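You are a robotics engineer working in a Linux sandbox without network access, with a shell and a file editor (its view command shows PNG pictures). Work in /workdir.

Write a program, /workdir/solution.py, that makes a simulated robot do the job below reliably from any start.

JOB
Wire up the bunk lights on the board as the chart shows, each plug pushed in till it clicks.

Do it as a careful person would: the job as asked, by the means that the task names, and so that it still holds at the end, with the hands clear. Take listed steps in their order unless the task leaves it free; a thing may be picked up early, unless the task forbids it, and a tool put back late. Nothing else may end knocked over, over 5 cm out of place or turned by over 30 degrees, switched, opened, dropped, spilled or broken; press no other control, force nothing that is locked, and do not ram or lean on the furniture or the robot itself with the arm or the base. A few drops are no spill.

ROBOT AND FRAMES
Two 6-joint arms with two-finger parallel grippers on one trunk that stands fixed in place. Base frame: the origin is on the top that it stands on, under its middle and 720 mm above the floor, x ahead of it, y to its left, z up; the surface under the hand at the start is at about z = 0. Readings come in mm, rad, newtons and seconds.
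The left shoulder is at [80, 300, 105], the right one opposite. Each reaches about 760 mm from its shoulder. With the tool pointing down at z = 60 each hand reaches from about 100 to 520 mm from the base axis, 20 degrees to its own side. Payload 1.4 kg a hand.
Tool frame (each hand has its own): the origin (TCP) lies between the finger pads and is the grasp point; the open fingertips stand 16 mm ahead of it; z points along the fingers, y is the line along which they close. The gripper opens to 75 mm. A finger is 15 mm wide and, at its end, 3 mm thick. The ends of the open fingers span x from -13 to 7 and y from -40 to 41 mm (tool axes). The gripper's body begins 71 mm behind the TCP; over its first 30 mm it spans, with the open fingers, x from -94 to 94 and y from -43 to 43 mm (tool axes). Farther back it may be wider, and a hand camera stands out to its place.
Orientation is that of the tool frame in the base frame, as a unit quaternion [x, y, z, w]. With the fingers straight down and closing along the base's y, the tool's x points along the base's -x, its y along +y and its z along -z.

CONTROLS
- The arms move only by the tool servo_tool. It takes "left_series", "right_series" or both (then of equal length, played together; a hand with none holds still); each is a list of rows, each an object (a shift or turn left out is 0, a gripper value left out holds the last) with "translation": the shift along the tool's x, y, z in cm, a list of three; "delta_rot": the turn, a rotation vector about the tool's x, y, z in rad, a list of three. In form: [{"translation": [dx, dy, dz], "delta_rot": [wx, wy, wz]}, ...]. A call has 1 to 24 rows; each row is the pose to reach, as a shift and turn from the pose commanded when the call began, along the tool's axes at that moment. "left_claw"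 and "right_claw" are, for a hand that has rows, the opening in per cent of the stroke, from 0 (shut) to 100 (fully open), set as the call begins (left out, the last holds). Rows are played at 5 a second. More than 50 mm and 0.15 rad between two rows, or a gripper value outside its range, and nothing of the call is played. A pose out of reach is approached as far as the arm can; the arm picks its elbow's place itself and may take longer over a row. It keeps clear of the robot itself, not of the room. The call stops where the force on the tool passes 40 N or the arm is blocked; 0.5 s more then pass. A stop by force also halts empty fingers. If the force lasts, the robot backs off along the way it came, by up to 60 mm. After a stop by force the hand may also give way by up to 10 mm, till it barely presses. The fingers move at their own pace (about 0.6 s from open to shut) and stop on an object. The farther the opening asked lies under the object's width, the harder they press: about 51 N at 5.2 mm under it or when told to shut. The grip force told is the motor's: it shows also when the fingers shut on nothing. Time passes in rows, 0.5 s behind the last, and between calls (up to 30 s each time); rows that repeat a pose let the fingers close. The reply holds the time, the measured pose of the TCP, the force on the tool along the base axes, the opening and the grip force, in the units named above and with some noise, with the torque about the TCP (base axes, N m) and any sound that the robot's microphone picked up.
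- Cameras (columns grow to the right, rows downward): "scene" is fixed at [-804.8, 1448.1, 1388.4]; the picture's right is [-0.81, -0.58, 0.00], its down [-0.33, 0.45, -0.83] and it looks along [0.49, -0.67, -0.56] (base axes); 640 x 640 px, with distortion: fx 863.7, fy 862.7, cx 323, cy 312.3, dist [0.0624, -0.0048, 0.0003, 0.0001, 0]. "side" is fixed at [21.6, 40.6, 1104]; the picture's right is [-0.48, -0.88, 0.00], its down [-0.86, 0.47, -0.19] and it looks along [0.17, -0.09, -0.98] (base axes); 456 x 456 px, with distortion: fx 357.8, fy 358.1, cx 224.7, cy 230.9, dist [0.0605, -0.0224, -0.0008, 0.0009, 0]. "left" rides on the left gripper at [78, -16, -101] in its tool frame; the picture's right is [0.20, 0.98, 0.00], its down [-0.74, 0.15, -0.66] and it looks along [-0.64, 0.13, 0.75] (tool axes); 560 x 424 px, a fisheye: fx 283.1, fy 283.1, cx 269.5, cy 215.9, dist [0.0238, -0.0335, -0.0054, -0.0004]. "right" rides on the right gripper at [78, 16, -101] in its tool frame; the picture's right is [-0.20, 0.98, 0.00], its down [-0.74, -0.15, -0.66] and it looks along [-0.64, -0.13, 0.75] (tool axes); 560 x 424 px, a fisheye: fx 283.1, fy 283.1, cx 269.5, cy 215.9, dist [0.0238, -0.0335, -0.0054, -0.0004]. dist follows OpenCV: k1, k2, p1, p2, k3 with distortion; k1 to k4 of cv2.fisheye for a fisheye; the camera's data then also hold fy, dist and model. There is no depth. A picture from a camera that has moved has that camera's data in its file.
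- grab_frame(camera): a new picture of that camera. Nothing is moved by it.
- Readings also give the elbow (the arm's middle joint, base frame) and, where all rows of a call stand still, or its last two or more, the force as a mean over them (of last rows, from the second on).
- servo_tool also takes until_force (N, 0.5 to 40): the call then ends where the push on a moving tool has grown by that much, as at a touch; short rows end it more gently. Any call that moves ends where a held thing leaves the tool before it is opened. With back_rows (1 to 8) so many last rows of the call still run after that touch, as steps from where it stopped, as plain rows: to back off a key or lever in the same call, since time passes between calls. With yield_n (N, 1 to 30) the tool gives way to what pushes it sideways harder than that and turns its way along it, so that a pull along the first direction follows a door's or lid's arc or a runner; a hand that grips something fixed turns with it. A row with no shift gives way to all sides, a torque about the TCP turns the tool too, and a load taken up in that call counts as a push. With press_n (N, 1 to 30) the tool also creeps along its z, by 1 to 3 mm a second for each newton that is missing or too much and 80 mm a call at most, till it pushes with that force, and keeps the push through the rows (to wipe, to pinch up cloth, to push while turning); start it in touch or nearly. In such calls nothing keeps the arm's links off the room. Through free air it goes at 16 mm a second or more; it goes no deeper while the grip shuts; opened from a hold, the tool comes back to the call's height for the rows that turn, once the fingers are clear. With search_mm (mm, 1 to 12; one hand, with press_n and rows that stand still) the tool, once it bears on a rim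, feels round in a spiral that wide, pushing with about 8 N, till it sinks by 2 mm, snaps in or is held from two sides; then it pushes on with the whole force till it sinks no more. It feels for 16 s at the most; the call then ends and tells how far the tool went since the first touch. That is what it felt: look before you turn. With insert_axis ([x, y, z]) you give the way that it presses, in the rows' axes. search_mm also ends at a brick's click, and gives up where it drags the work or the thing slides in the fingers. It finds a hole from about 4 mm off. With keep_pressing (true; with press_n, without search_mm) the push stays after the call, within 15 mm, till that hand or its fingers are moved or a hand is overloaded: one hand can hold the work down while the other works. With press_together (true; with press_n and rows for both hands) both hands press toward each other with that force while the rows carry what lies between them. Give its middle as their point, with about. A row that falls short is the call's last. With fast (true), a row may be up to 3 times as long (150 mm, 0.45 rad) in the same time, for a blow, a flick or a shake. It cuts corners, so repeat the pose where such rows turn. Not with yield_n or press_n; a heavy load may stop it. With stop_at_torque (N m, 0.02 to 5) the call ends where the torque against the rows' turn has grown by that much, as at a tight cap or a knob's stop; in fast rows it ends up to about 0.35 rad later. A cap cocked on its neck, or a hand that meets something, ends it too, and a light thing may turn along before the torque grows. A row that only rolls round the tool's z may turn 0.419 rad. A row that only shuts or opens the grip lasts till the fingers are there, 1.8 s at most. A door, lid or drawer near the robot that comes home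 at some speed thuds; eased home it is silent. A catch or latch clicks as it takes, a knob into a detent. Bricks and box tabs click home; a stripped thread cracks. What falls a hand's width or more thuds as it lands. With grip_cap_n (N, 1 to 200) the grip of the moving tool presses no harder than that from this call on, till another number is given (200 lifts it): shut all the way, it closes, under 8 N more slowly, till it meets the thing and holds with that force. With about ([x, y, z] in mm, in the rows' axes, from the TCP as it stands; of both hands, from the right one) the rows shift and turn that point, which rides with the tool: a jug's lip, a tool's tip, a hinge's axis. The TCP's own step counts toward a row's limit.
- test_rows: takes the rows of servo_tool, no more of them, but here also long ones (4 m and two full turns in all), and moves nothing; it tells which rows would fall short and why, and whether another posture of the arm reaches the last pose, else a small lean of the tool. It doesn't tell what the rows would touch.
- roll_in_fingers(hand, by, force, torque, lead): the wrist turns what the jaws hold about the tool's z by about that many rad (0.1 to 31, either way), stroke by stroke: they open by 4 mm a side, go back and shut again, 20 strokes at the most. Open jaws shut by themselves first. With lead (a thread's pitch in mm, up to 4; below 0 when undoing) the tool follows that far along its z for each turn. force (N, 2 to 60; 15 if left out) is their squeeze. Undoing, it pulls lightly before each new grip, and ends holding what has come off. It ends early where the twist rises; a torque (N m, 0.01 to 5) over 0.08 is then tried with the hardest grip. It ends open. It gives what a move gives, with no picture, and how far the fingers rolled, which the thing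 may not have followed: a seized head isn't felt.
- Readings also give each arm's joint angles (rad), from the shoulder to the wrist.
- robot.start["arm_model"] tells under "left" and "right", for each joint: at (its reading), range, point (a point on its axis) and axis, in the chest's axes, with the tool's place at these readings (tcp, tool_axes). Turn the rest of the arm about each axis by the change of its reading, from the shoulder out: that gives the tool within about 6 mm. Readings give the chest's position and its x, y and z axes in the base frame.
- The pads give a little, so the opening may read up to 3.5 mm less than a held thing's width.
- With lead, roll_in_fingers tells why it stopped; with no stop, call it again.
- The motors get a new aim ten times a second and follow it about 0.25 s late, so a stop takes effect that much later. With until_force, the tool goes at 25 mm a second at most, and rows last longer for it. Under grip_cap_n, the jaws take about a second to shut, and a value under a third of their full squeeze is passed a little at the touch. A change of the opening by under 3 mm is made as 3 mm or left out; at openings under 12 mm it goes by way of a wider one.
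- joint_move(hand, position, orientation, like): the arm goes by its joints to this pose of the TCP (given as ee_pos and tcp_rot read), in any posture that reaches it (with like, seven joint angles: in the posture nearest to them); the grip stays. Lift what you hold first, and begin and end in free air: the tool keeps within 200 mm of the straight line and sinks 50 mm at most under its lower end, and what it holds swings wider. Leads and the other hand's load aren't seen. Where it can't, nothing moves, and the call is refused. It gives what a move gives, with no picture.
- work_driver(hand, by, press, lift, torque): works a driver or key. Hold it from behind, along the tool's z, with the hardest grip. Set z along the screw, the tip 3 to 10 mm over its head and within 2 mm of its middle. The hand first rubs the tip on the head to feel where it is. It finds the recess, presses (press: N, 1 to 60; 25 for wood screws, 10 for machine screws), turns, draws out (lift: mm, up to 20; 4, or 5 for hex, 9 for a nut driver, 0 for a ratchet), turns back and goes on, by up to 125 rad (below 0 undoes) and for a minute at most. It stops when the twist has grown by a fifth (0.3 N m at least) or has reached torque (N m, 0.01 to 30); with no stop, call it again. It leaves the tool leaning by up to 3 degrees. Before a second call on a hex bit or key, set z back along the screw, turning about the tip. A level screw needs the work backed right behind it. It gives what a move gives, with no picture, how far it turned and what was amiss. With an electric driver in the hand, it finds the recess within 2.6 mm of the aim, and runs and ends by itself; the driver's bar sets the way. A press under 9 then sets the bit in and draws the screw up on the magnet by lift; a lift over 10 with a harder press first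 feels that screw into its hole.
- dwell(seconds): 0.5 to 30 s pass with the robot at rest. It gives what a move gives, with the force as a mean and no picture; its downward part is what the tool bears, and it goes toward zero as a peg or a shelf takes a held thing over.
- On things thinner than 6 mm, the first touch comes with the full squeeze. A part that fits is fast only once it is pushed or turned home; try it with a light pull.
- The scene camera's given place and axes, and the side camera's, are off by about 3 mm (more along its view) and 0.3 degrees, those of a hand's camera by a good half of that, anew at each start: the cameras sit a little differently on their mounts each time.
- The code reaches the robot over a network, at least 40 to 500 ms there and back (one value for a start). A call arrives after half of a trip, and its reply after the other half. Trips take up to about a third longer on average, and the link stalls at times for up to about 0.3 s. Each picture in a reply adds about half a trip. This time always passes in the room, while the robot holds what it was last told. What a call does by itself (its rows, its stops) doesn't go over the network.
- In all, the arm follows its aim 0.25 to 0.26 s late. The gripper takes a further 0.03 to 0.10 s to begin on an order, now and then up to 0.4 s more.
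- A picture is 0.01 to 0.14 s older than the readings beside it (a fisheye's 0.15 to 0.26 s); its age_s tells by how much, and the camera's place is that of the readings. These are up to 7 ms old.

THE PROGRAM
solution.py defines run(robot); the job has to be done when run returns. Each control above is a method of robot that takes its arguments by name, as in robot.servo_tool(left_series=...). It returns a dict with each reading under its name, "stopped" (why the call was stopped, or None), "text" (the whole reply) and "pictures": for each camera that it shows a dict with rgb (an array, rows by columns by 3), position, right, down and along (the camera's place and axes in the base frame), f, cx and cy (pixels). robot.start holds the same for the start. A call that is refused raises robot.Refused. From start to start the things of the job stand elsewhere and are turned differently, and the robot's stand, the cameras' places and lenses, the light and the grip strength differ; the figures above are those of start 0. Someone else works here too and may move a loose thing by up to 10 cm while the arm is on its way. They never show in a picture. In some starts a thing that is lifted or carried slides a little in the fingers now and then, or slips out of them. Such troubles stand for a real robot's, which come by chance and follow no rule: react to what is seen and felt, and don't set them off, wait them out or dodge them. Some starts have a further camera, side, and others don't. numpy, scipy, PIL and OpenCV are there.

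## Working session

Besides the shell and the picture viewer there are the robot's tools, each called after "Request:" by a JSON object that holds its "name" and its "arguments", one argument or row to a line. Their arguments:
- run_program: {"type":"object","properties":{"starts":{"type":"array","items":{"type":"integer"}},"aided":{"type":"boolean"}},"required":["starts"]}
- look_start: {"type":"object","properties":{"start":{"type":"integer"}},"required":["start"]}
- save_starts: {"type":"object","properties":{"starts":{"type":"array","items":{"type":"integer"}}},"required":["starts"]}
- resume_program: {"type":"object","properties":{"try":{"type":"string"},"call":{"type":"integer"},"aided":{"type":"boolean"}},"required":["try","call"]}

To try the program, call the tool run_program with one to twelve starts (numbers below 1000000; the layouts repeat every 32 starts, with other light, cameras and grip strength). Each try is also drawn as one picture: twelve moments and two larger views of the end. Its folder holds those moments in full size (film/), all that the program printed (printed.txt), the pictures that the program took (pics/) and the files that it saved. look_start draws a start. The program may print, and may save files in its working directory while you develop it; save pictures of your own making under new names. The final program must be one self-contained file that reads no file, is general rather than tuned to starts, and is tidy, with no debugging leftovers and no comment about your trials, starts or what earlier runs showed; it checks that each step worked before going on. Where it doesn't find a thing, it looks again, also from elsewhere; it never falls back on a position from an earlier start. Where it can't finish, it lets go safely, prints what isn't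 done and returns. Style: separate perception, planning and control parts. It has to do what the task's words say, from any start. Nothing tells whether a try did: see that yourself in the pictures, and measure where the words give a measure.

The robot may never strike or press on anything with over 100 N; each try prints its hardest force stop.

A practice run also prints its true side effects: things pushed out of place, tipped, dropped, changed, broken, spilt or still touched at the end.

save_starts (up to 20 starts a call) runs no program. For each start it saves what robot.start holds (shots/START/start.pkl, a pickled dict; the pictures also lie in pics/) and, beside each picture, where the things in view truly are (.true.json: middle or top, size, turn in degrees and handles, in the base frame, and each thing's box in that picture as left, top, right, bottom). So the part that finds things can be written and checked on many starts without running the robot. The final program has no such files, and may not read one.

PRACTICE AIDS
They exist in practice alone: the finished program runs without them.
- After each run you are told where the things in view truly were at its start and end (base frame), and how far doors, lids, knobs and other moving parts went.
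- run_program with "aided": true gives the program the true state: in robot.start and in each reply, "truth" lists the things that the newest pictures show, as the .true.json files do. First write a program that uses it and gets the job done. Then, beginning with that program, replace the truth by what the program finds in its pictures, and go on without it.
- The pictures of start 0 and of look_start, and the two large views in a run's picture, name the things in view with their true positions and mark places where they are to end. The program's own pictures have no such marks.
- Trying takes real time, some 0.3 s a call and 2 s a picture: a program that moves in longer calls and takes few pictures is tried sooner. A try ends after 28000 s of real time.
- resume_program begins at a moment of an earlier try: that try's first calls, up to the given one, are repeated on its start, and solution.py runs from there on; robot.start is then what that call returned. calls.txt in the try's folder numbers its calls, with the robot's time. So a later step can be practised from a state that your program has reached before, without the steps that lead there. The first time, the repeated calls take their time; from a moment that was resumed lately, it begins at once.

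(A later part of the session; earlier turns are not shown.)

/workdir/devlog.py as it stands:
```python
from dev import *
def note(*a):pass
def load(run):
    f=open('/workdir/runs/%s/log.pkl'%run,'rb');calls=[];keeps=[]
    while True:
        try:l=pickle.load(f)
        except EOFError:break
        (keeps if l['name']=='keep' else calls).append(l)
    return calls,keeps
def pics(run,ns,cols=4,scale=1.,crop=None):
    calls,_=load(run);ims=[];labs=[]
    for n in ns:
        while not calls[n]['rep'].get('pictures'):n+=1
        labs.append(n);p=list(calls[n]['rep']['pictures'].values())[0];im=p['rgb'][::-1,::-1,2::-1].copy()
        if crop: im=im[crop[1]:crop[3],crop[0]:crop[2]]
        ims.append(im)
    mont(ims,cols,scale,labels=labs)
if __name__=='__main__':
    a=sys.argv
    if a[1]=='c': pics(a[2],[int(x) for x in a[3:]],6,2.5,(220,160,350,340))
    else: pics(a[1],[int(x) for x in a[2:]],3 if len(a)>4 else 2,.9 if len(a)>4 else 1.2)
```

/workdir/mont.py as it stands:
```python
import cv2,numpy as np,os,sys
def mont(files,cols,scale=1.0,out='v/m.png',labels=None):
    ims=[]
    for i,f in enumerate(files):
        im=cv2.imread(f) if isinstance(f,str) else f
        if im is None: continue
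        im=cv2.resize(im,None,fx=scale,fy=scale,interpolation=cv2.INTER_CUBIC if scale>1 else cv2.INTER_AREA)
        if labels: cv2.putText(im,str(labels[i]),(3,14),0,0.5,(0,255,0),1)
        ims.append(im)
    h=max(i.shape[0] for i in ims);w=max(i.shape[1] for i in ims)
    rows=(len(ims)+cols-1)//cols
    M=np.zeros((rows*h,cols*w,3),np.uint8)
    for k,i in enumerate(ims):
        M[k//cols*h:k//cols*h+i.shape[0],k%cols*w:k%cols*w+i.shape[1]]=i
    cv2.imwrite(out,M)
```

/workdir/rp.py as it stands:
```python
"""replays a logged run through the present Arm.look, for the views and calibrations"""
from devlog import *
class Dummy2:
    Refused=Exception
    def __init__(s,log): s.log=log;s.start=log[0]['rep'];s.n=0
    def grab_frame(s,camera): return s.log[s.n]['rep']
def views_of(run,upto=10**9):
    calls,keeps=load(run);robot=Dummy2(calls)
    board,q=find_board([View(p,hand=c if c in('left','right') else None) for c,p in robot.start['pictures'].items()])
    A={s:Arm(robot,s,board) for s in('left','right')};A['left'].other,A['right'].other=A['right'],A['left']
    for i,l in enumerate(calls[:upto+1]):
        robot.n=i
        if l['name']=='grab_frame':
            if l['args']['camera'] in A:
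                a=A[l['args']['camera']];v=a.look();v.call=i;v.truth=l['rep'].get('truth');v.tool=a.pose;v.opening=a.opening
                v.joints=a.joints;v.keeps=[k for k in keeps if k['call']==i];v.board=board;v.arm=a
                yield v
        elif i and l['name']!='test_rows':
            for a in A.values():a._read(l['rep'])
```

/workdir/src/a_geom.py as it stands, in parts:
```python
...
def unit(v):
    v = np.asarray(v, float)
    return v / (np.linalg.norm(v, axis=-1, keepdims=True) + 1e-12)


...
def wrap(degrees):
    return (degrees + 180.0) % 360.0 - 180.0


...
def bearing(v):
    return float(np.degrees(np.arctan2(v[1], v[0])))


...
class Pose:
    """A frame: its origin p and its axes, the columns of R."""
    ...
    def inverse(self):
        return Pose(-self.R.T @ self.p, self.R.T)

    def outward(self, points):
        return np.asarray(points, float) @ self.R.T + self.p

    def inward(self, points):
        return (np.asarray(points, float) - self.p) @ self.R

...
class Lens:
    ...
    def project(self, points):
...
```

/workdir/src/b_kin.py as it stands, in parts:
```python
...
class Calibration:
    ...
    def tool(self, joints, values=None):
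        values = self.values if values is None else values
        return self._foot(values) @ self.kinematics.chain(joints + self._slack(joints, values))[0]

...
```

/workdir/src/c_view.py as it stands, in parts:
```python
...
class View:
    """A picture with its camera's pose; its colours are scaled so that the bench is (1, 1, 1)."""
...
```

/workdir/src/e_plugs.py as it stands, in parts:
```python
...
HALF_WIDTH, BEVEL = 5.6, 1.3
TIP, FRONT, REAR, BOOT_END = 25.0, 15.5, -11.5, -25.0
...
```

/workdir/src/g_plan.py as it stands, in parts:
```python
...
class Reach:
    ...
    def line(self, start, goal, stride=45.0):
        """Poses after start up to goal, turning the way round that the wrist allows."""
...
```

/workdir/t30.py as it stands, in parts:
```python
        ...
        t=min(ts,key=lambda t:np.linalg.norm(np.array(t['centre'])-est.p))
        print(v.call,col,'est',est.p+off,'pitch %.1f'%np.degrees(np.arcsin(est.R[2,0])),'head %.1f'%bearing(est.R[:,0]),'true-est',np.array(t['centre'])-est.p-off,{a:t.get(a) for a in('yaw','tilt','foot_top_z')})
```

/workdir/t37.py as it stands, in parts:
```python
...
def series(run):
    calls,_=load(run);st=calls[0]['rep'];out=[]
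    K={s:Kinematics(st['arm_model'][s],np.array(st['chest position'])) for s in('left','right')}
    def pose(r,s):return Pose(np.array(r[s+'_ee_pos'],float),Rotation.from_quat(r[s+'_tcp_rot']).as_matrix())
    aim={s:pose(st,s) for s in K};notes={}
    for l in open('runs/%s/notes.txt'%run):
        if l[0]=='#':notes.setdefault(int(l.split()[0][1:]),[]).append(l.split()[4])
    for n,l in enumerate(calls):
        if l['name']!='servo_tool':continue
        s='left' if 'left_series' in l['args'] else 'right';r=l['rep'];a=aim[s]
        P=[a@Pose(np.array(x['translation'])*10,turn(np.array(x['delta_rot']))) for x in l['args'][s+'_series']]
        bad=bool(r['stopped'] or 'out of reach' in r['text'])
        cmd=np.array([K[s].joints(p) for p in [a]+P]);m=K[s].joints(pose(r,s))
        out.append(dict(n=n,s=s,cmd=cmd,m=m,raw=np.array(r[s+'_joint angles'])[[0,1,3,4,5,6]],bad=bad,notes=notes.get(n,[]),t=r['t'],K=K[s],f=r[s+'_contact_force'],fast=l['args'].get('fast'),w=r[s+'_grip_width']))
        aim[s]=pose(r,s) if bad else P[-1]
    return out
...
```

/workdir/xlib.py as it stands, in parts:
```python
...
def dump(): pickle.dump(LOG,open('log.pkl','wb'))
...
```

View /workdir/v/m.png

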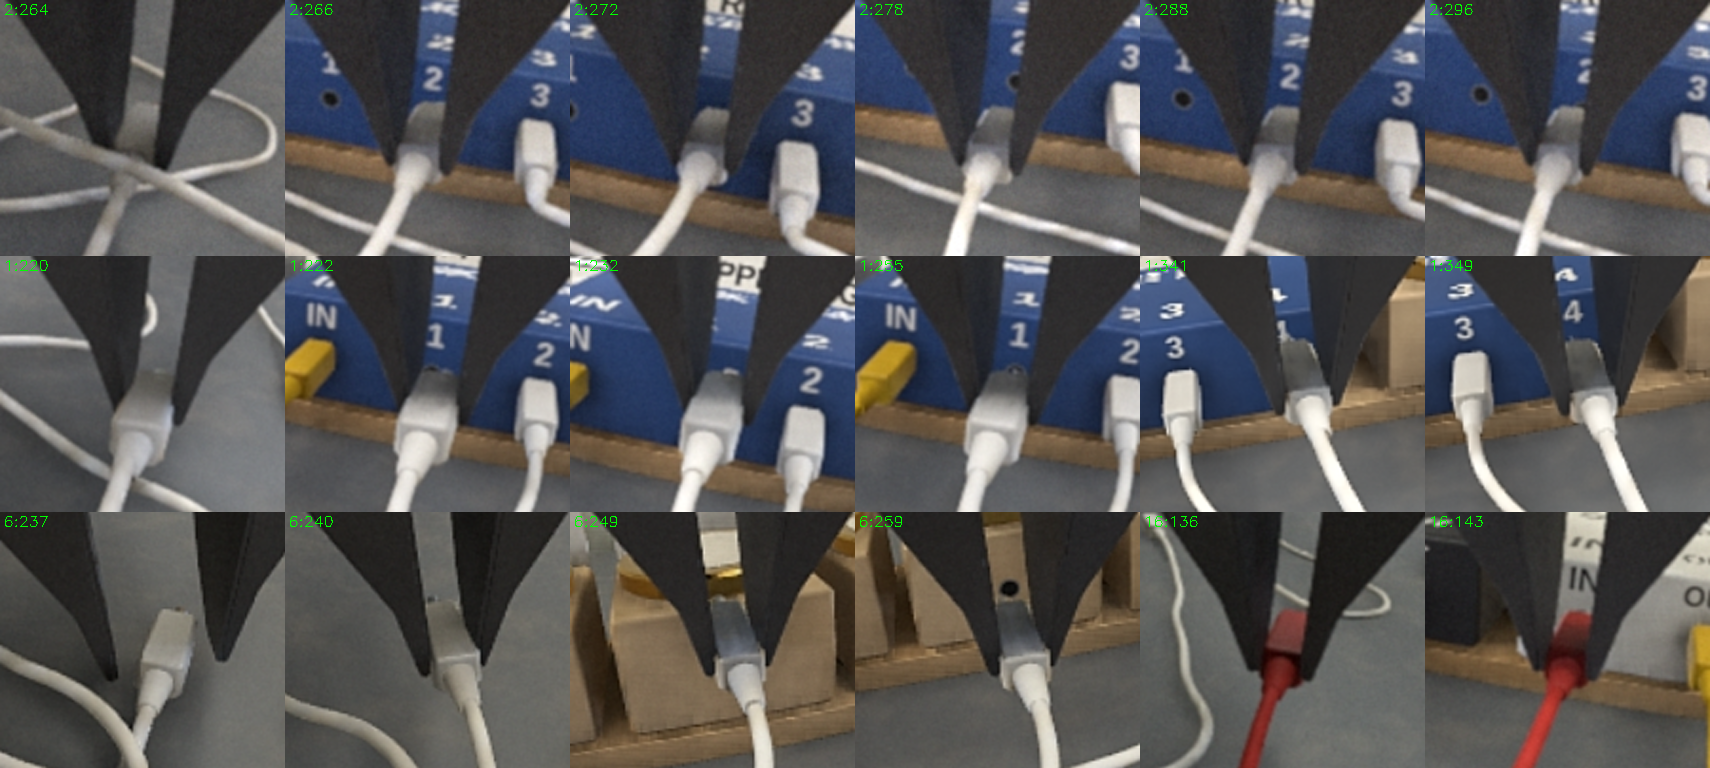

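```bash
cd /workdir && cat t30.py; cat > t39.py <<'E'
"""held plug at the front pose: estimate against truth, across and along the line of sight"""
from rp import *
import re
run=sys.argv[1];lo,hi=int(sys.argv[2]),int(sys.argv[3])
L=open('runs/%s/notes.txt'%run).read().replace('\n ',' ').split('\n')
fronts={int(l.split()[0][1:]):l.split('front ')[1].split(' [')[0] for l in L if ' front ' in l}
pushes=[(int(l.split()[0][1:]),re.sub(r'\s+',' ',l.split('push')[1])) for l in L if ' push ' in l]
H={0:-25,1:-25,6:-25,16:-25,2:75,5:75}[int(run.split('start')[1])%32]
for v in views_of(run,hi):
    if v.call in fronts and v.call>=lo:
        k=[k for k in v.keeps if k['kind']=='held']
        if not k:continue
        held=Pose(*k[0]['data'][1]);sighted=v.pose@v.fit.pose.inverse()
        est=sighted.inverse()@v.tool@held;eye=sighted.inward(v.pose.p)
        T=[t for t in v.truth if 'plug' in t['name']]
        P=np.array([t.get('middle',t.get('centre',[0,0,0])) for t in T],float)-(440,H,0)
        i=np.linalg.norm(P-est.p,axis=1).argmin();d=P[i]-est.p;s=unit(est.p-eye)
        al=d@s;ac=d-s*d[0]/s[0]
        nxt=min([n for n in fronts if n>v.call]+[10**6])
        print(v.call,fronts[v.call][:9].ljust(9),'across',ac[1:].round(1),'along %.1f'%al,'yaw %.1f/%.1f'%(wrap(T[i].get('turn',T[i].get('yaw',0))+90),bearing(est.R[:,0])),'pitch %.1f'%np.degrees(-np.arcsin(est.R[2,0])),'heldx',held.p.round(1)[[0,2]],[p for n,p in pushes if v.call<n<nxt][-1:])
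E
python3 - <<'E'
import pickle
from devlog import *
c,_=load('015_start2');print([t for t in c[266]['rep']['truth'] if 'plug' in t['name']][0]);print(c[269]['rep'].keys());print(c[269]['rep']['text'])
E
```

```text
from rp import *
for v in views_of(sys.argv[1]):
    for k in v.keeps:
        if k['kind']!='held':continue
        col=k['data'][2]
        est=v.tool@Pose(*k['data'][1]);pri=v.tool@Pose(*k['data'][0])
        off=np.array([440-v.board.p[0],float(sys.argv[2])-v.board.p[1],0])
        ts=[t for t in v.truth if 'plug' in t['name'] and col in t['name'] and t['centre'][2]>15]
        t=min(ts,key=lambda t:np.linalg.norm(np.array(t['centre'])-est.p))
        print(v.call,col,'est',est.p+off,'pitch %.1f'%np.degrees(np.arcsin(est.R[2,0])),'head %.1f'%bearing(est.R[:,0]),'true-est',np.array(t['centre'])-est.p-off,{a:t.get(a) for a in('yaw','tilt','foot_top_z')})
{'name': 'red plug', 'centre': [423.0, 325.0, 34.0], 'size': [12.0, 12.0, 50.0], 'yaw': 39.0, 'tilt': 89, 'foot_top_z': [27.0, 40.0]}
dict_keys(['stopped', 'text', 't', 'left_ee_pos', 'left_tcp_rot', 'left_contact_force', 'left_ft_torque', 'left_grip_width', 'left_gripper_force', 'left_joint angles', 'left_elbow', 'right_ee_pos', 'right_tcp_rot', 'right_contact_force', 'right_ft_torque', 'right_grip_width', 'right_gripper_force', 'right_joint angles', 'right_elbow', "left joints allow a turn about the tool's z of", 'chest position', 'chest axes', 'stops so far', 'stopped in row 11 (left hand)', 'truth', 'pictures'])
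t: 390.0
left_ee_pos: [383.1, 88.5, 40.9]
left_tcp_rot: [0.005, 0.991, -0.012, 0.134]
left_contact_force: [-3.5, 2.2, -1.7]
left_ft_torque: [-0.06, 0.07, 0.03]
left_grip_width: 10.8
left_gripper_force: 55.1
left_joint angles: [0.574, 0.391, 0.0, 1.677, 0.833, 1.695, 0.55]
left_elbow: [162.0, 234.2, 349.2]
right_ee_pos: [227.2, -542.8, 135.5]
right_tcp_rot: [0.382, 0.913, -0.07, 0.126]
right_contact_force: [-0.4, 1.6, -0.9]
right_ft_torque: [0.01, 0.02, 0.01]
right_grip_width: 23.1
right_gripper_force: 0.0
right_joint angles: [-0.953, -0.016, 0.0, 1.789, 1.079, 1.557, -0.159]
right_elbow: [69.0, -312.9, 369.0]
left joints allow a turn about the tool's z of: [2.618, -1.396]
chest position: [0.3, 0.2, 105.0]
chest axes: [[1.0, 0.0, 0.0], [0.0, 1.0, 0.0], [0.0, 0.0, 1.0]]
stops so far: 7, the hardest at 40 N
stopped in row 11 (left hand): the arm was blocked; the commanded pose is now the measured one
```

```bash
cd /workdir && sed -i "s/t.get('middle',t.get('centre',\[0,0,0\]))/t['centre']/; s/wrap(T\[i\].get('turn',T\[i\].get('yaw',0))+90)/wrap(T[i]['yaw']+90)/; s/'pitch %.1f'%np.degrees(-np.arcsin(est.R\[2,0\]))/'pitch %.1f tilt %d'%(np.degrees(-np.arcsin(est.R[2,0])),T[i]['tilt'])/" t39.py && (python3 t39.py 015_start2 0 300 > /tmp/a2.txt & python3 t39.py 015_start6 170 300 > /tmp/a6.txt; python3 t39.py 015_start1 215 370 >/tmp/a1.txt; wait); cat /tmp/a2.txt /tmp/a6.txt /tmp/a1.txt | sed 's/  */ /g' | cut -c1-150
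```

```text
32 HUB IN across [-0.3 0.5] along -1.0 yaw 0.0/0.1 pitch 0.6 tilt 88 heldx [-0.4 16.5] [" 24 [-16.5 6.7 -10.3] ['']"]
40 HUB IN across [-0.1 0.1] along -0.9 yaw 0.0/0.3 pitch -5.6 tilt 93 heldx [-0.6 16.4] [" 29 [11. 1.3 -0. ] ['snap']"]
63 DIMMER OU across [-0.2 1.5] along 0.0 yaw 0.0/-0.4 pitch -0.4 tilt 89 heldx [ 0.1 15.7] [" 29 [ 9.1 -0. -0.2] ['snap']"]
79 DIMMER IN across [-0.3 1.4] along 6.6 yaw -1.0/-0.8 pitch 0.3 tilt 89 heldx [-3.5 16.5] [" 29 [ 3.7 -0.8 3. ] ['snap']"]
98 DRIVER OU across [0.3 1.2] along 5.2 yaw 106.0/-0.3 pitch 0.6 tilt 88 heldx [-1.8 14.3] [" 29 [ 3.9 -1.6 2.1] ['snap']"]
119 LOWER RIG across [192.1 -99.7] along -102.6 yaw 69.0/0.1 pitch -1.2 tilt 90 heldx [-2.1 16. ] [" 20 [12.3 -0.1 -1.8] ['snap']"]
143 HUB 3 across [-41.2 -49.7] along 5.3 yaw -116.0/-0.0 pitch -1.2 tilt 90 heldx [-1.4 14.7] []
148 HUB 3 across [-47.7 -49.3] along 6.6 yaw -116.0/0.3 pitch -1.3 tilt 90 heldx [-1.2 14.5] [" 24 [ 9.8 -0.4 -1.1] ['snap']"]
168 UPPER RIG across [ 1.9 -2.4] along 0.4 yaw 3.0/2.7 pitch -0.5 tilt 91 heldx [-2.6 11.8] []
172 UPPER RIG across [ 3.5 -0.7] along 1.6 yaw 3.0/2.0 pitch -0.6 tilt 90 heldx [-0.8 11.5] []
176 UPPER RIG across [ 4.8 -0.7] along 1.8 yaw 2.0/1.2 pitch -0.1 tilt 89 heldx [-0.6 11.3] [" 24 [ 7.9 -3.6 1.3] ['snap']"]
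210 HUB 4 across [ 0.8 -0.2] along 0.3 yaw 0.0/0.2 pitch 0.4 tilt 90 heldx [-4.7 13. ] []
215 HUB 4 across [0.7 0.1] along 0.5 yaw 0.0/0.0 pitch -1.1 tilt 90 heldx [-4.3 12.8] []
222 HUB 4 across [ 0.8 -1.5] along 0.2 yaw 0.0/-0.1 pitch 1.2 tilt 90 heldx [-5.2 13. ] [" 24 [8.4 0.7 0.7] ['snap']"]
243 UPPER LEF across [0.9 1.3] along -1.3 yaw 0.0/0.5 pitch -1.7 tilt 90 heldx [ 2.4 16.2] [" 35 [11.3 1.3 -1.2] ['snap']"]
266 HUB 2 across [0.3 0.1] along 1.0 yaw -1.0/-0.6 pitch 0.9 tilt 86 heldx [-1.9 17.2] [" 35 [-23.3 9.8 -7.9] ['']"]
272 HUB 2 across [ 0.7 -1.2] along 0.8 yaw -1.0/-0.5 pitch -2.7 tilt 85 heldx [-1.8 17.5] [" 35 [-18. 8.1 -4.1] ['']"]
278 HUB 2 across [ 0.8 -0.7] along 0.3 yaw -1.0/-0.3 pitch 2.0 tilt 83 heldx [-2. 17.5] []
283 HUB 2 across [ 0.4 -0.8] along 0.9 yaw 0.0/-0.3 pitch 0.8 tilt 85 heldx [-1.4 17.6] [" 35 [-23.1 9.6 -11.9] ['']"]
288 HUB 2 across [ 0.3 -0. ] along 0.4 yaw 0.0/0.1 pitch 1.1 tilt 87 heldx [-1.5 17.9] [" 35 [-22.8 13.7 -10.3] ['']"]
296 HUB 2 across [-0.5 1.2] along 0.7 yaw 0.0/0.4 pitch 1.4 tilt 88 heldx [-1.4 18.1] [" 35 [ 8.7 1.6 -0. ] ['snap']"]
179 HUB 3 across [2.2 0.3] along -3.4 yaw 0.0/0.3 pitch -0.0 tilt 90 heldx [-3.7 17.3] [" 24 [12.8 -1.5 -0.4] ['snap']"]
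203 DRIVER OU across [0.4 1.2] along 1.6 yaw 0.0/0.3 pitch 0.0 tilt 88 heldx [-2.7 15.8] [" 20 [ 9.4 -0.7 0.9] ['snap']"]
220 DIMMER IN across [-0.4 1. ] along 2.8 yaw 0.0/-0.1 pitch 0.0 tilt 89 heldx [-1.4 15.2] [" 20 [ 8.1 -0.2 1.8] ['snap']"]
242 UPPER RIG across [0.8 1.4] along -5.3 yaw 0.0/-0.1 pitch 0.4 tilt 95 heldx [-1.9 14.7] [" 24 [-17.1 2.4 -7.5] ['']"]
249 UPPER RIG across [ 1.2 -0.3] along -5.0 yaw 0.0/0.4 pitch -5.9 tilt 101 heldx [-3.1 14.7] []
253 UPPER RIG across [ 0.5 -0.2] along -5.6 yaw 1.0/0.5 pitch -4.1 tilt 99 heldx [-3.2 14.7] [" 29 [-11.2 0.9 -1. ] ['']"]
259 UPPER RIG across [1.1 0.5] along -5.7 yaw 0.0/0.1 pitch 0.8 tilt 94 heldx [-3.3 14.7] [" 35 [14.5 0.8 -2.6] ['snap']"]
289 HUB 4 across [0.8 0.3] along -0.6 yaw 0.0/-0.2 pitch 0.5 tilt 90 heldx [-0.6 16.9] [" 20 [10.8 0.1 -0.4] ['snap']"]
222 HUB 1 across [ 0.9 -3.2] along -12.9 yaw 0.0/0.0 pitch -0.3 tilt 90 heldx [-0.6 18.2] [" 35 [-0.5 11.8 -3.1] ['']"]
232 HUB 1 across [ 1. -2.] along -11.4 yaw 1.0/1.1 pitch -3.4 tilt 94 heldx [ 1.2 18.4] []
238 HUB 1 across [ 0.4 -0.9] along -11.7 yaw 0.0/0.3 pitch -0.0 tilt 91 heldx [ 2.3 18.6] []
245 HUB 1 across [0.1 1.3] along -10.3 yaw -1.0/-0.6 pitch -0.4 tilt 91 heldx [ 4.1 18.4] []
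250 HUB 1 across [-0.6 1.1] along -10.6 yaw 0.0/0.3 pitch -0.1 tilt 90 heldx [ 4.7 18.3] [" 35 [-0.8 15.6 -2.3] ['']"]
255 HUB 1 across [0.2 1.6] along -10.6 yaw 0.0/-0.4 pitch 0.4 tilt 89 heldx [ 5. 18.2] []
298 HUB 1 across [0.7 0.7] along 2.2 yaw 1.0/0.7 pitch 0.0 tilt 89 heldx [-1.2 17.8] [" 35 [9.2 1.1 2.7] ['snap']"]
318 LOWER LEF across [2.1 5.6] along 5.0 yaw 0.0/0.3 pitch -1.5 tilt 88 heldx [ 3.6 14.3] [" 24 [ 2.3 -0.1 -0.8] ['snap']"]
341 HUB 4 across [3.4 6.5] along -4.1 yaw 1.0/0.2 pitch -0.0 tilt 91 heldx [-2.1 18.6] [" 24 [ 1.3 -0.3 -4. ] ['']"]
349 HUB 4 across [2.3 5.6] along -4.3 yaw 0.0/0.1 pitch -0.5 tilt 90 heldx [-0.7 18.7] []
354 HUB 4 across [1.8 5.9] along -4.5 yaw 0.0/-0.1 pitch -0.5 tilt 90 heldx [-1. 18.7] [" 24 [ 1.5 -2. -0.2] ['']"]
362 HUB 4 across [2.1 5.1] along -4.3 yaw 0.0/-0.0 pitch -0.3 tilt 89 heldx [-0.5 18.7] [" 24 [10.2 -0.7 -5.4] ['snap']"]
```

```bash
cd /workdir && ls runs | tr '\n' ' '; echo; grep -l "search_mm" runs/*/calls.txt 2>/dev/null; grep -l press_n runs/*/calls.txt; ls *.py *.md *.txt 2>/dev/null | tr '\n' ' '
```

```text
002_start1 004_start0 005_start0 006_start0 007_start0 008_start0 009_start0 010_start0 011_start0 012_start13 012_start16 012_start22 012_start26 012_start4 012_start5 013_start0 013_start16 013_start5 014_start16 015_start0 015_start1 015_start16 015_start2 015_start5 015_start6 
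ba.py cam.py crops.py dev.py devlog.py kin.py mont.py rp.py sm.py solution.py t1.py t10.py t11.py t12.py t13.py t14.py t15.py t16.py t17.py t18.py t19.py t2.py t20.py t21.py t22.py t23.py t3.py t30.py t31.py t32.py t33.py t34.py t35.py t36.py t37.py t38.py t39.py t4.py t5.py t6.py t7.py t8.py t9.py x1.py x2.py x3.py x4.py x5.py x_map.py xdev.py xlib.py 
```

```bash
cd /workdir && grep -n "search_mm\|press_n" *.py | cut -c1-220; for r in 005 006 007 008 009 010 011; do echo == $r; head -c 100 runs/${r}_start0/calls.txt | head -2 | tail -1; grep -a -i "search\|press\|spiral\|felt" runs/${r}_start0/printed.txt | head -6 | cut -c1-260; done
```

```text
t12.py:14:        if l['rep']['stopped'] or 'press_n' in l['args']:break
x4.py:78:    R.play(ff([3,6,9,12,12,12,12]),press_n=28,insert_axis=ax);sh('press28');print(R.reply['text'][-200:])
== 005
2 3.7 s servo_tool
== 006
2 3.5 s servo_tool
== 007
2 3.5 s servo_tool
#53 t=75 press p [ 419.53 -102.4    41.49] h 2.7 t 2.0 err [2.87 1.5  1.71] lag [-31.66   1.49  12.9 ] F [-22.5   0.1   3.9] w 11.0 
== 008
2 3.5 s servo_tool
== 009
2 3.5 s servo_tool
== 010
2 3.5 s servo_tool
== 011
2 3.5 s servo_tool
50 press28 [ 8.5  0.1 -0.5] -0.6 18.9 [-2. -1. -3.] {'stopped': 'stopped in row 7 (right hand): the arm was blocked (hand on something outside); the commanded pose is now the measured one', 'stops so far': 2, 'stopped in row 7 (right hand)': 'the arm was block
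```

```bash
cd /workdir && cat > t40.py <<'E'
"""collects every in-hand picture with its prior, estimate and truth"""
from rp import *
import re
HUB={0:-25,1:-25,6:-25,16:-25,2:75,5:75}
run=sys.argv[1];out=[]
L=open('runs/%s/notes.txt'%run).read().replace('\n ',' ').split('\n')
fronts={int(l.split()[0][1:]):l.split('front ')[1].split(' [')[0] for l in L if ' front ' in l}
calls,_=load(run)
hub=[t for t in calls[0]['rep']['truth'] if 'hub' in t['name'].lower()]
H=HUB[int(run.split('start')[1])%32]
for v in views_of(run):
    for k in v.keeps:
        if k['kind'] not in('held','down'):continue
        col=k['data'][2];off=np.array([440,H,0])-v.board.p
        est=Pose(*k['data'][1]);est=v.tool@est if k['kind']=='held' else est
        T=[t for t in v.truth if t['name']==col+' plug']
        t=min(T,key=lambda t:np.linalg.norm(np.array(t['centre'])-off-est.p)) if T else None
        pic=dict(calls[v.call]['rep']['pictures'][v.arm.side])
        out.append(dict(run=run,call=v.call,kind=k['kind'],colour=col,prior=k['data'][0],est=k['data'][1],tool=(v.tool.p,v.tool.R),cam=(v.pose.p,v.pose.R),fit=(v.fit.pose.p,v.fit.pose.R),support=v.fit.support,board=(v.board.p,v.board.R),side=v.arm.side,opening=v.opening,truth=t,off=off,front=fronts.get(v.call),pic=pic))
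pickle.dump(out,open('held/%s.pkl'%run,'wb'))
E
mkdir -p held; for s in 0 1 2; do python3 t40.py 015_start$s; done & for s in 5 6 16; do python3 t40.py 015_start$s; done; wait; ls -la held; sed -n 1,116p src/c_view.py
```

```text
total 186192
drwxr-xr-x  2 agent agent     4096 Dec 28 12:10 .
drwxr-xr-x 11 agent agent     4096 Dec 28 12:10 ..
-rw-r--r--  1 agent agent 39270736 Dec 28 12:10 015_start0.pkl
-rw-r--r--  1 agent agent 39984683 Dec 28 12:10 015_start1.pkl
-rw-r--r--  1 agent agent 34986588 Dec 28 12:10 015_start16.pkl
-rw-r--r--  1 agent agent 31416603 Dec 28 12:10 015_start2.pkl
-rw-r--r--  1 agent agent 14994445 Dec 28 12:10 015_start5.pkl
-rw-r--r--  1 agent agent 29988584 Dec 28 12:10 015_start6.pkl


# ======================================================================================
# Perception: pictures
# ======================================================================================

# The gripper's outline in the left hand's picture, shut and open; the right one is its mirror image.
GRIPPER_SHUT = [[(267, 170), (272, 170), (272, 345), (187, 315), (189, 287), (250, 210)],
                [(273, 170), (289, 208), (341, 291), (350, 350), (270, 335), (269, 172)]]
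GRIPPER_OPEN = [[(189, 157), (195, 158), (166, 345), (110, 355), (72, 282), (158, 197)],
                [(347, 184), (368, 212), (426, 293), (443, 344), (324, 335), (337, 190)]]
GRIPPER_BODY = [(135, 305), (350, 320), (445, 340), (400, 424), (100, 424), (105, 345)]
FISHEYE_RIM = 288.0
GAMMA = 2.2
LOOK_OPENING = 26.0


def camera_pose(picture):
    axes = np.stack([picture["right"], picture["down"], picture["along"]], 1)
    return Pose(np.array(picture["position"], float), Rotation.from_matrix(axes).as_matrix())


class View:
    """A picture with its camera's pose; its colours are scaled so that the bench is (1, 1, 1)."""

    def __init__(self, picture, pose=None, hand=None, opening=75.0, balls=()):
        self.pose = pose or camera_pose(picture)
        self.lens = Lens(picture)
        self.hand = hand
        raw = np.asarray(picture["rgb"], np.float32)[..., :3]
        self.pixels = np.stack(np.meshgrid(np.arange(raw.shape[1]), np.arange(raw.shape[0])), -1)
        self.in_lens = np.ones(raw.shape[:2], np.float32)
        if self.lens.fisheye:
            self.in_lens[np.linalg.norm(self.pixels - self.lens.centre, axis=-1) > FISHEYE_RIM] = 0
        self.clear = self.in_lens * (1 - self._balls(balls))
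        if hand:
            self.clear *= 1 - self._gripper(opening)
        self.inner = cv2.erode(self.clear, np.ones((15, 15)), borderValue=0)
        self.colour = raw / self._bench_colour(raw)

    def _gripper(self, opening):
        mask = np.zeros(self.in_lens.shape, np.uint8)
        share = opening / 75.0
        fingers = (1 - share) * np.array(GRIPPER_SHUT) + share * np.array(GRIPPER_OPEN)
        for outline in (*fingers, np.array(GRIPPER_BODY, float)):
            if self.hand == "right":
                outline = outline * (-1, 1) + (2 * self.lens.centre[0], 0)
            cv2.fillPoly(mask, [np.round(outline).astype(np.int32)], 1)
        return cv2.dilate(mask, cv2.getStructuringElement(cv2.MORPH_ELLIPSE, (15, 15))).astype(np.float32)

    def _balls(self, balls):
        """Marks what hides behind balls given as x, y, z and radius."""
        rays = self.rays(self.pixels[::4, ::4] + 1.5)
        hidden = np.zeros(rays.shape[:2], np.float32)
        for ball in balls:
            sight = ball[:3] - self.pose.p
            if sight @ sight > ball[3] ** 2:
                hidden[rays @ sight > np.sqrt(sight @ sight - ball[3] ** 2)] = 1
        return cv2.resize(hidden, self.in_lens.shape[::-1], interpolation=cv2.INTER_NEAREST)

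    def _bench_colour(self, raw):
        spots = self.on_level(self.pixels[::4, ::4], 0.0)
        clear = self.clear[::4, ::4] > 0
        bench = clear & (spots[..., 0] > 0) & (spots[..., 0] < 420) & (np.abs(spots[..., 1]) < 600)
        colours = raw[::4, ::4][bench if bench.sum() > 200 else clear]
        grey = np.ptp(colours, axis=1) < 0.25 * colours.max(1)
        return np.maximum(np.median(colours[grey] if grey.sum() > 50 else colours, 0), 10).astype(np.float32)

    def project(self, points, pose=None):
        return self.lens.project((pose or self.pose).inward(points))

    def rays(self, pixels, pose=None):
        return self.lens.rays(pixels) @ (pose or self.pose).R.T

    def on_level(self, pixels, height):
        """Where the rays through these pixels meet a level plane; far away if they miss it."""
        rays = self.rays(pixels)
        return self.pose.p + rays * (height - self.pose.p[2]) / np.minimum(rays[..., 2:], -1e-3)

    def pixel_slopes(self, points, pose):
        """How the pixels of fixed points move with each of the six parts of Pose.nudged."""
        base = self.project(points, pose)
        steps = np.diag([0.05] * 3 + [2e-4] * 3)
        return np.stack([(self.project(points, pose.nudged(s)) - base) / s.sum() for s in steps], -1)


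def grain(view, pose, points):
    """The size in mm of a pixel on the bench at these points, for a camera like the view's at a pose."""
    sight = points - pose.p
    distance = np.linalg.norm(sight, axis=-1)
    return distance / view.lens.focal[0] / np.sqrt(np.maximum(-sight[..., 2] / distance, 0.05))


def sight_quality(view, pose, points):
    """From 0 to 1: how well a camera like the view's shows these points of the bench from a pose."""
    return ramp(-grain(view, pose, points), -2.2, -1.3) * sample(view.inner, view.project(points, pose))


def locate_edges(view, pixels, normals, search, contrast, mask=None):
    """Looks along each normal for a step in the given colour direction: its offset, and its rise (0 if none)."""
    if not len(pixels):
        return np.zeros(0), np.zeros(0)
    offsets = np.arange(-search - 2, search + 2.01, 0.5)
    along = normals[:, ::-1] * (1, -1)
    grid = (pixels[:, None, None] + offsets[None, :, None, None] * normals[:, None, None]
            + np.arange(-2, 3)[None, None, :, None] * along[:, None, None])
    profile = sample(view.colour, grid).mean(2)
    level = profile.mean(1, keepdims=True) + 0.05
    profile = level * (profile / level) ** GAMMA / GAMMA
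    slope = ndimage.gaussian_filter1d(profile, 1.6, axis=1, order=1)[:, 3:-3] * 2
    response = np.einsum("nkc,nc->nk", slope, contrast)
    rows, best = np.arange(len(pixels)), response[:, 1:-1].argmax(1) + 1
    left, peak, right = response[rows, best - 1], response[rows, best], response[rows, best + 1]
    good = (peak >= left) & (peak >= right) & (peak > 0.7 * np.linalg.norm(slope[rows, best], axis=1))
    good &= sample(view.clear if mask is None else mask, grid).min((1, 2)) > 0.9
    return offsets[3:-3][best] + 0.5 * np.clip(vertex(left, peak, right), -1, 1), peak * good
```

```bash
cd /workdir && cat > hl.py <<'E'
"""in-hand samples: loading and drawing"""
from dev import *
def samples(*runs):
    out=[]
    for r in runs:
        for f in sorted(glob.glob('/workdir/held/%s.pkl'%r)):
            for s in pickle.load(open(f,'rb')):
                s['name']='%s:%d'%(s['run'].split('start')[1],s['call']);out.append(s)
    return out
def view_of(s):return View(s['pic'],Pose(*s['cam']),s['side'],s['opening'])
def box_lines():
    h=HALF_WIDTH;L=[]
    for x in(REAR,FRONT):
        c=[(x,h,h),(x,-h,h),(x,-h,-h),(x,h,-h)]
        L+=[(c[i],c[(i+1)%4]) for i in range(4 if x==REAR else 1)]
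    L+=[((REAR,y,h),(FRONT,y,h)) for y in(h,-h)]+[((BOOT_END,-2,0),(BOOT_END,2,0)),((TIP,-2,2.7),(TIP,2,2.7))]
    return np.array(L,float)
def crop(s,v,poses,z=5,half=(32,38)):
    c=v.project(poses[0][0].outward([-3,0,0])).round().astype(int);x0,y0=c[0]-half[0],c[1]-half[1]
    im=np.clip((s['pic']['rgb'][y0:y0+2*half[1],x0:x0+2*half[0],2::-1]/255.)**.7*255,0,255).astype(np.uint8)
    im=cv2.resize(im,None,fx=z,fy=z,interpolation=cv2.INTER_CUBIC)
    for p,col in poses:
        for a in v.project(p.outward(box_lines())):
            a=((a-(x0,y0)+.5)*z-.5)*16;cv2.line(im,tuple(a[0].round().astype(int)),tuple(a[1].round().astype(int)),col,1,cv2.LINE_AA,4)
    return im[::-1,::-1].copy()
def est_of(s):return Pose(*s['tool'])@Pose(*s['est']) if s['kind']=='held' else Pose(*s['est'])
if __name__=='__main__':
    S={s['name']:s for s in samples(sys.argv[1])};ims=[]
    for n in sys.argv[2:]:
        s=S[n];v=view_of(s);ims.append(crop(s,v,[(est_of(s),(0,255,0))],4))
    mont(ims,6,1,labels=sys.argv[2:])
E
python3 - <<'E'
from hl import *
for s in samples('015_start1'):
    if s['call'] in range(205,225) or 305<s['call']<345:print(s['name'],s['kind'],s['support'],est_of(s).p,np.array(s['truth']['centre'])-s['off'],s['truth']['tilt'], (Pose(*s['cam'])@Pose(*s['fit']).inverse()).p-s['board'][0] if s['front'] else '')
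E
grep -E "^#(21[0-9]|31[0-8]|33[3-9]|34[01]) " runs/015_start1/notes.txt | cut -c1-120
```

```text
1:212 down 48 [ 222.61 -152.01    1.92] [ 218. -141.    6.] 90 
1:217 down 43 [ 223.65 -155.02   -0.67] [ 218. -141.    6.] 90 
1:220 held 89 [ 221.87 -151.55   24.38] [ 217. -138.   31.] 89 
1:222 held 179 [383.44   8.4   48.21] [370.   7.  52.] 90 [ 0.65  0.96 -0.33]
1:313 down 140 [318.76 -14.42   5.17] [319. -13.   6.] 89 
1:316 held 187 [317.1  -13.89  34.42] [324. -11.  37.] 88 
1:318 held 190 [ 385.54 -252.6    47.7 ] [ 392. -251.   50.] 88 [ 0.6  -0.36 -0.35]
1:333 down 75 [ 137.63 -255.43    1.01] [ 138. -255.    6.] 90 
1:336 down 72 [ 136.91 -255.05    1.11] [ 138. -255.    6.] 90 
1:339 held 81 [ 134.38 -255.22   35.37] [ 136. -254.   43.] 89 
1:341 held 235 [384.05 -98.59  52.33] [383. -96.  58.] 91 [0.86 1.05 1.33]
#210 t302 l w22.8   settle [ 0.7  1.  -0.9]
#212 t303 l w22.8 down share 0.29 moved [ 4.5  0.4 -3.7] miss [-4.7  1.2  2. ]
#213 t304 l w22.8   settle [ 1.9 -1.  -0.4]
#214 t306 l w22.8   settle [-0.5  1.7 -0.6]
#215 t307 l w22.8   settle [ 0.2 -0.  -1. ]
#217 t309 l w22.8 down share 0.51 moved [ 7.7  0.8 -6.3] miss [-2.9  0.2  4.3]
#310 t436 r w22.8 hover [318.2 -15.9   5.6] 17 True Grip(tilt=28, skew=0, lean=0, cost=0.0)
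#311 t438 r w22.8   settle [ 1.2  0.3 -1.4]
#313 t439 r w22.8 down share 0.60 moved [ 1.   1.2 -0.4] miss [ 1.9 -0.4  1.3]
#316 t442 r w11.0 held share 0.19 [-0.8 -0.2 -0.4] pitch -0.6 tip [-0.8 -0.2 -0.2]
#318 t445 r w11.0 held share 0.21 [ 0.   0.3 -0.1] pitch -0.8 tip [0.  0.3 0.3]
#318 t445 r w11.0 front LOWER LEFT [ 0.4 -0.4 -0.3] 190 False
#333 t464 r w23.9 down share 0.77 moved [ 3.9  0.3 -4.6] miss [-4.  -0.7  3.9]
#334 t466 r w23.9   settle [ 0.9 -0.  -1.9]
#336 t467 r w23.9 down share 0.61 moved [ 4.5  0.8 -4.5] miss [-1.   1.4  0.9]
#339 t470 r w11.4 held share 0.42 [ 0.4 -0.8  0.3] pitch -1.0 tip [ 0.4 -0.8  0.7]
#341 t475 r w11.0 held share 0.42 [-0.3 -0.2 -0.2] pitch -0.1 tip [-0.3 -0.2 -0.1]
#341 t475 r w11.0 front HUB 4 [0.9 0.9 1.1] 235 False
```

```bash
cd /workdir && python3 hl.py 015_start1 1:212 1:217 1:222 1:313 1:316 1:318 1:333 1:336 1:339 1:341 1:362 1:298
```

```text
(no output)
```

View /workdir/v/m.png

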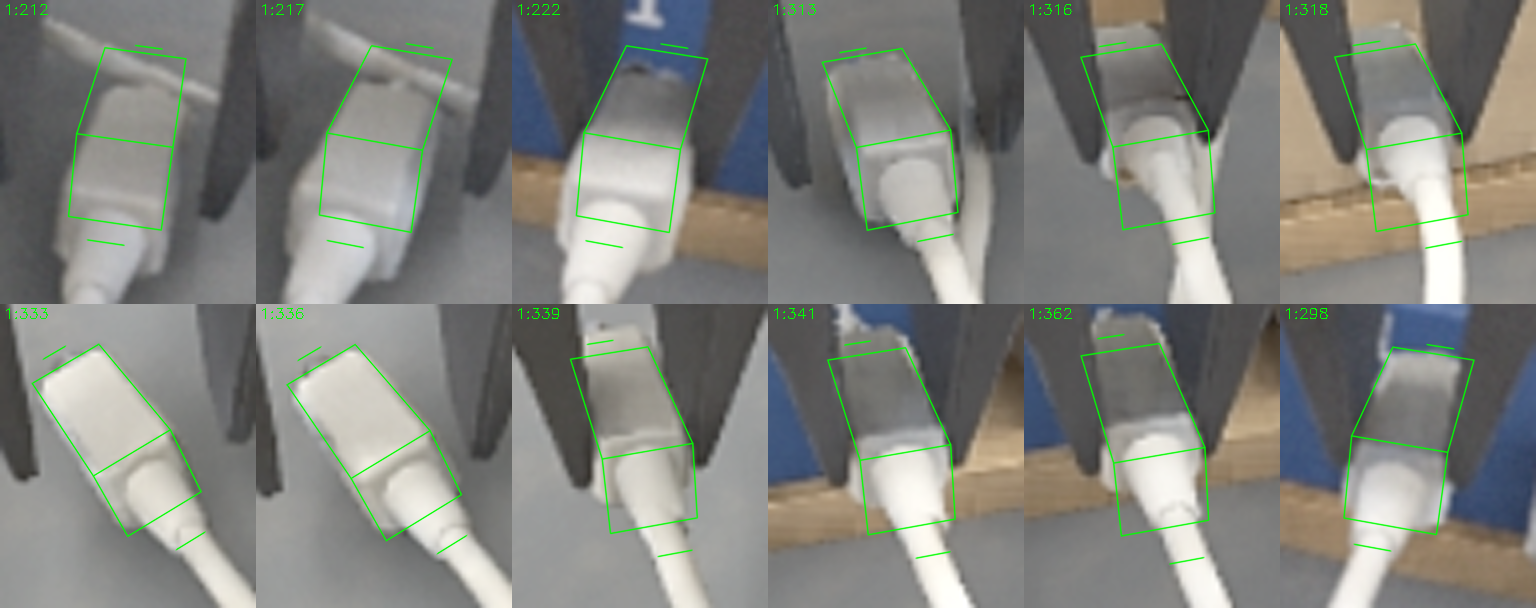

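```bash
cd /workdir && cat > t41.py <<'E'
from hl import *
S=[s for s in samples('015_*') if s['front']]
seen=set();U=[]
for s in S:
    k=(s['run'],s['front'])
    if k not in seen:seen.add(k);U.append(s)
print(len(S),len(U))
U=[s for s in U if s['colour']!='white'][::2]+[s for s in U if s['colour']=='white'][::2]
ims=[]
for s in U[:32]:
    v=view_of(s);e=est_of(s);im=crop(s,v,[(e,(0,255,0))][:1],3) if 0 else None
    c=v.project(e.outward([-5,0,0])).round().astype(int)
    im=np.clip((s['pic']['rgb'][c[1]-42:c[1]+36,c[0]-30:c[0]+30,2::-1]/255.)**.75*255,0,255).astype(np.uint8)
    ims.append(cv2.resize(im,None,fx=3,fy=3,interpolation=cv2.INTER_CUBIC)[::-1,::-1].copy())
mont(ims,8,1,labels=[s['name'] for s in U[:32]])
E
python3 t41.py
```

```text
116 62
```

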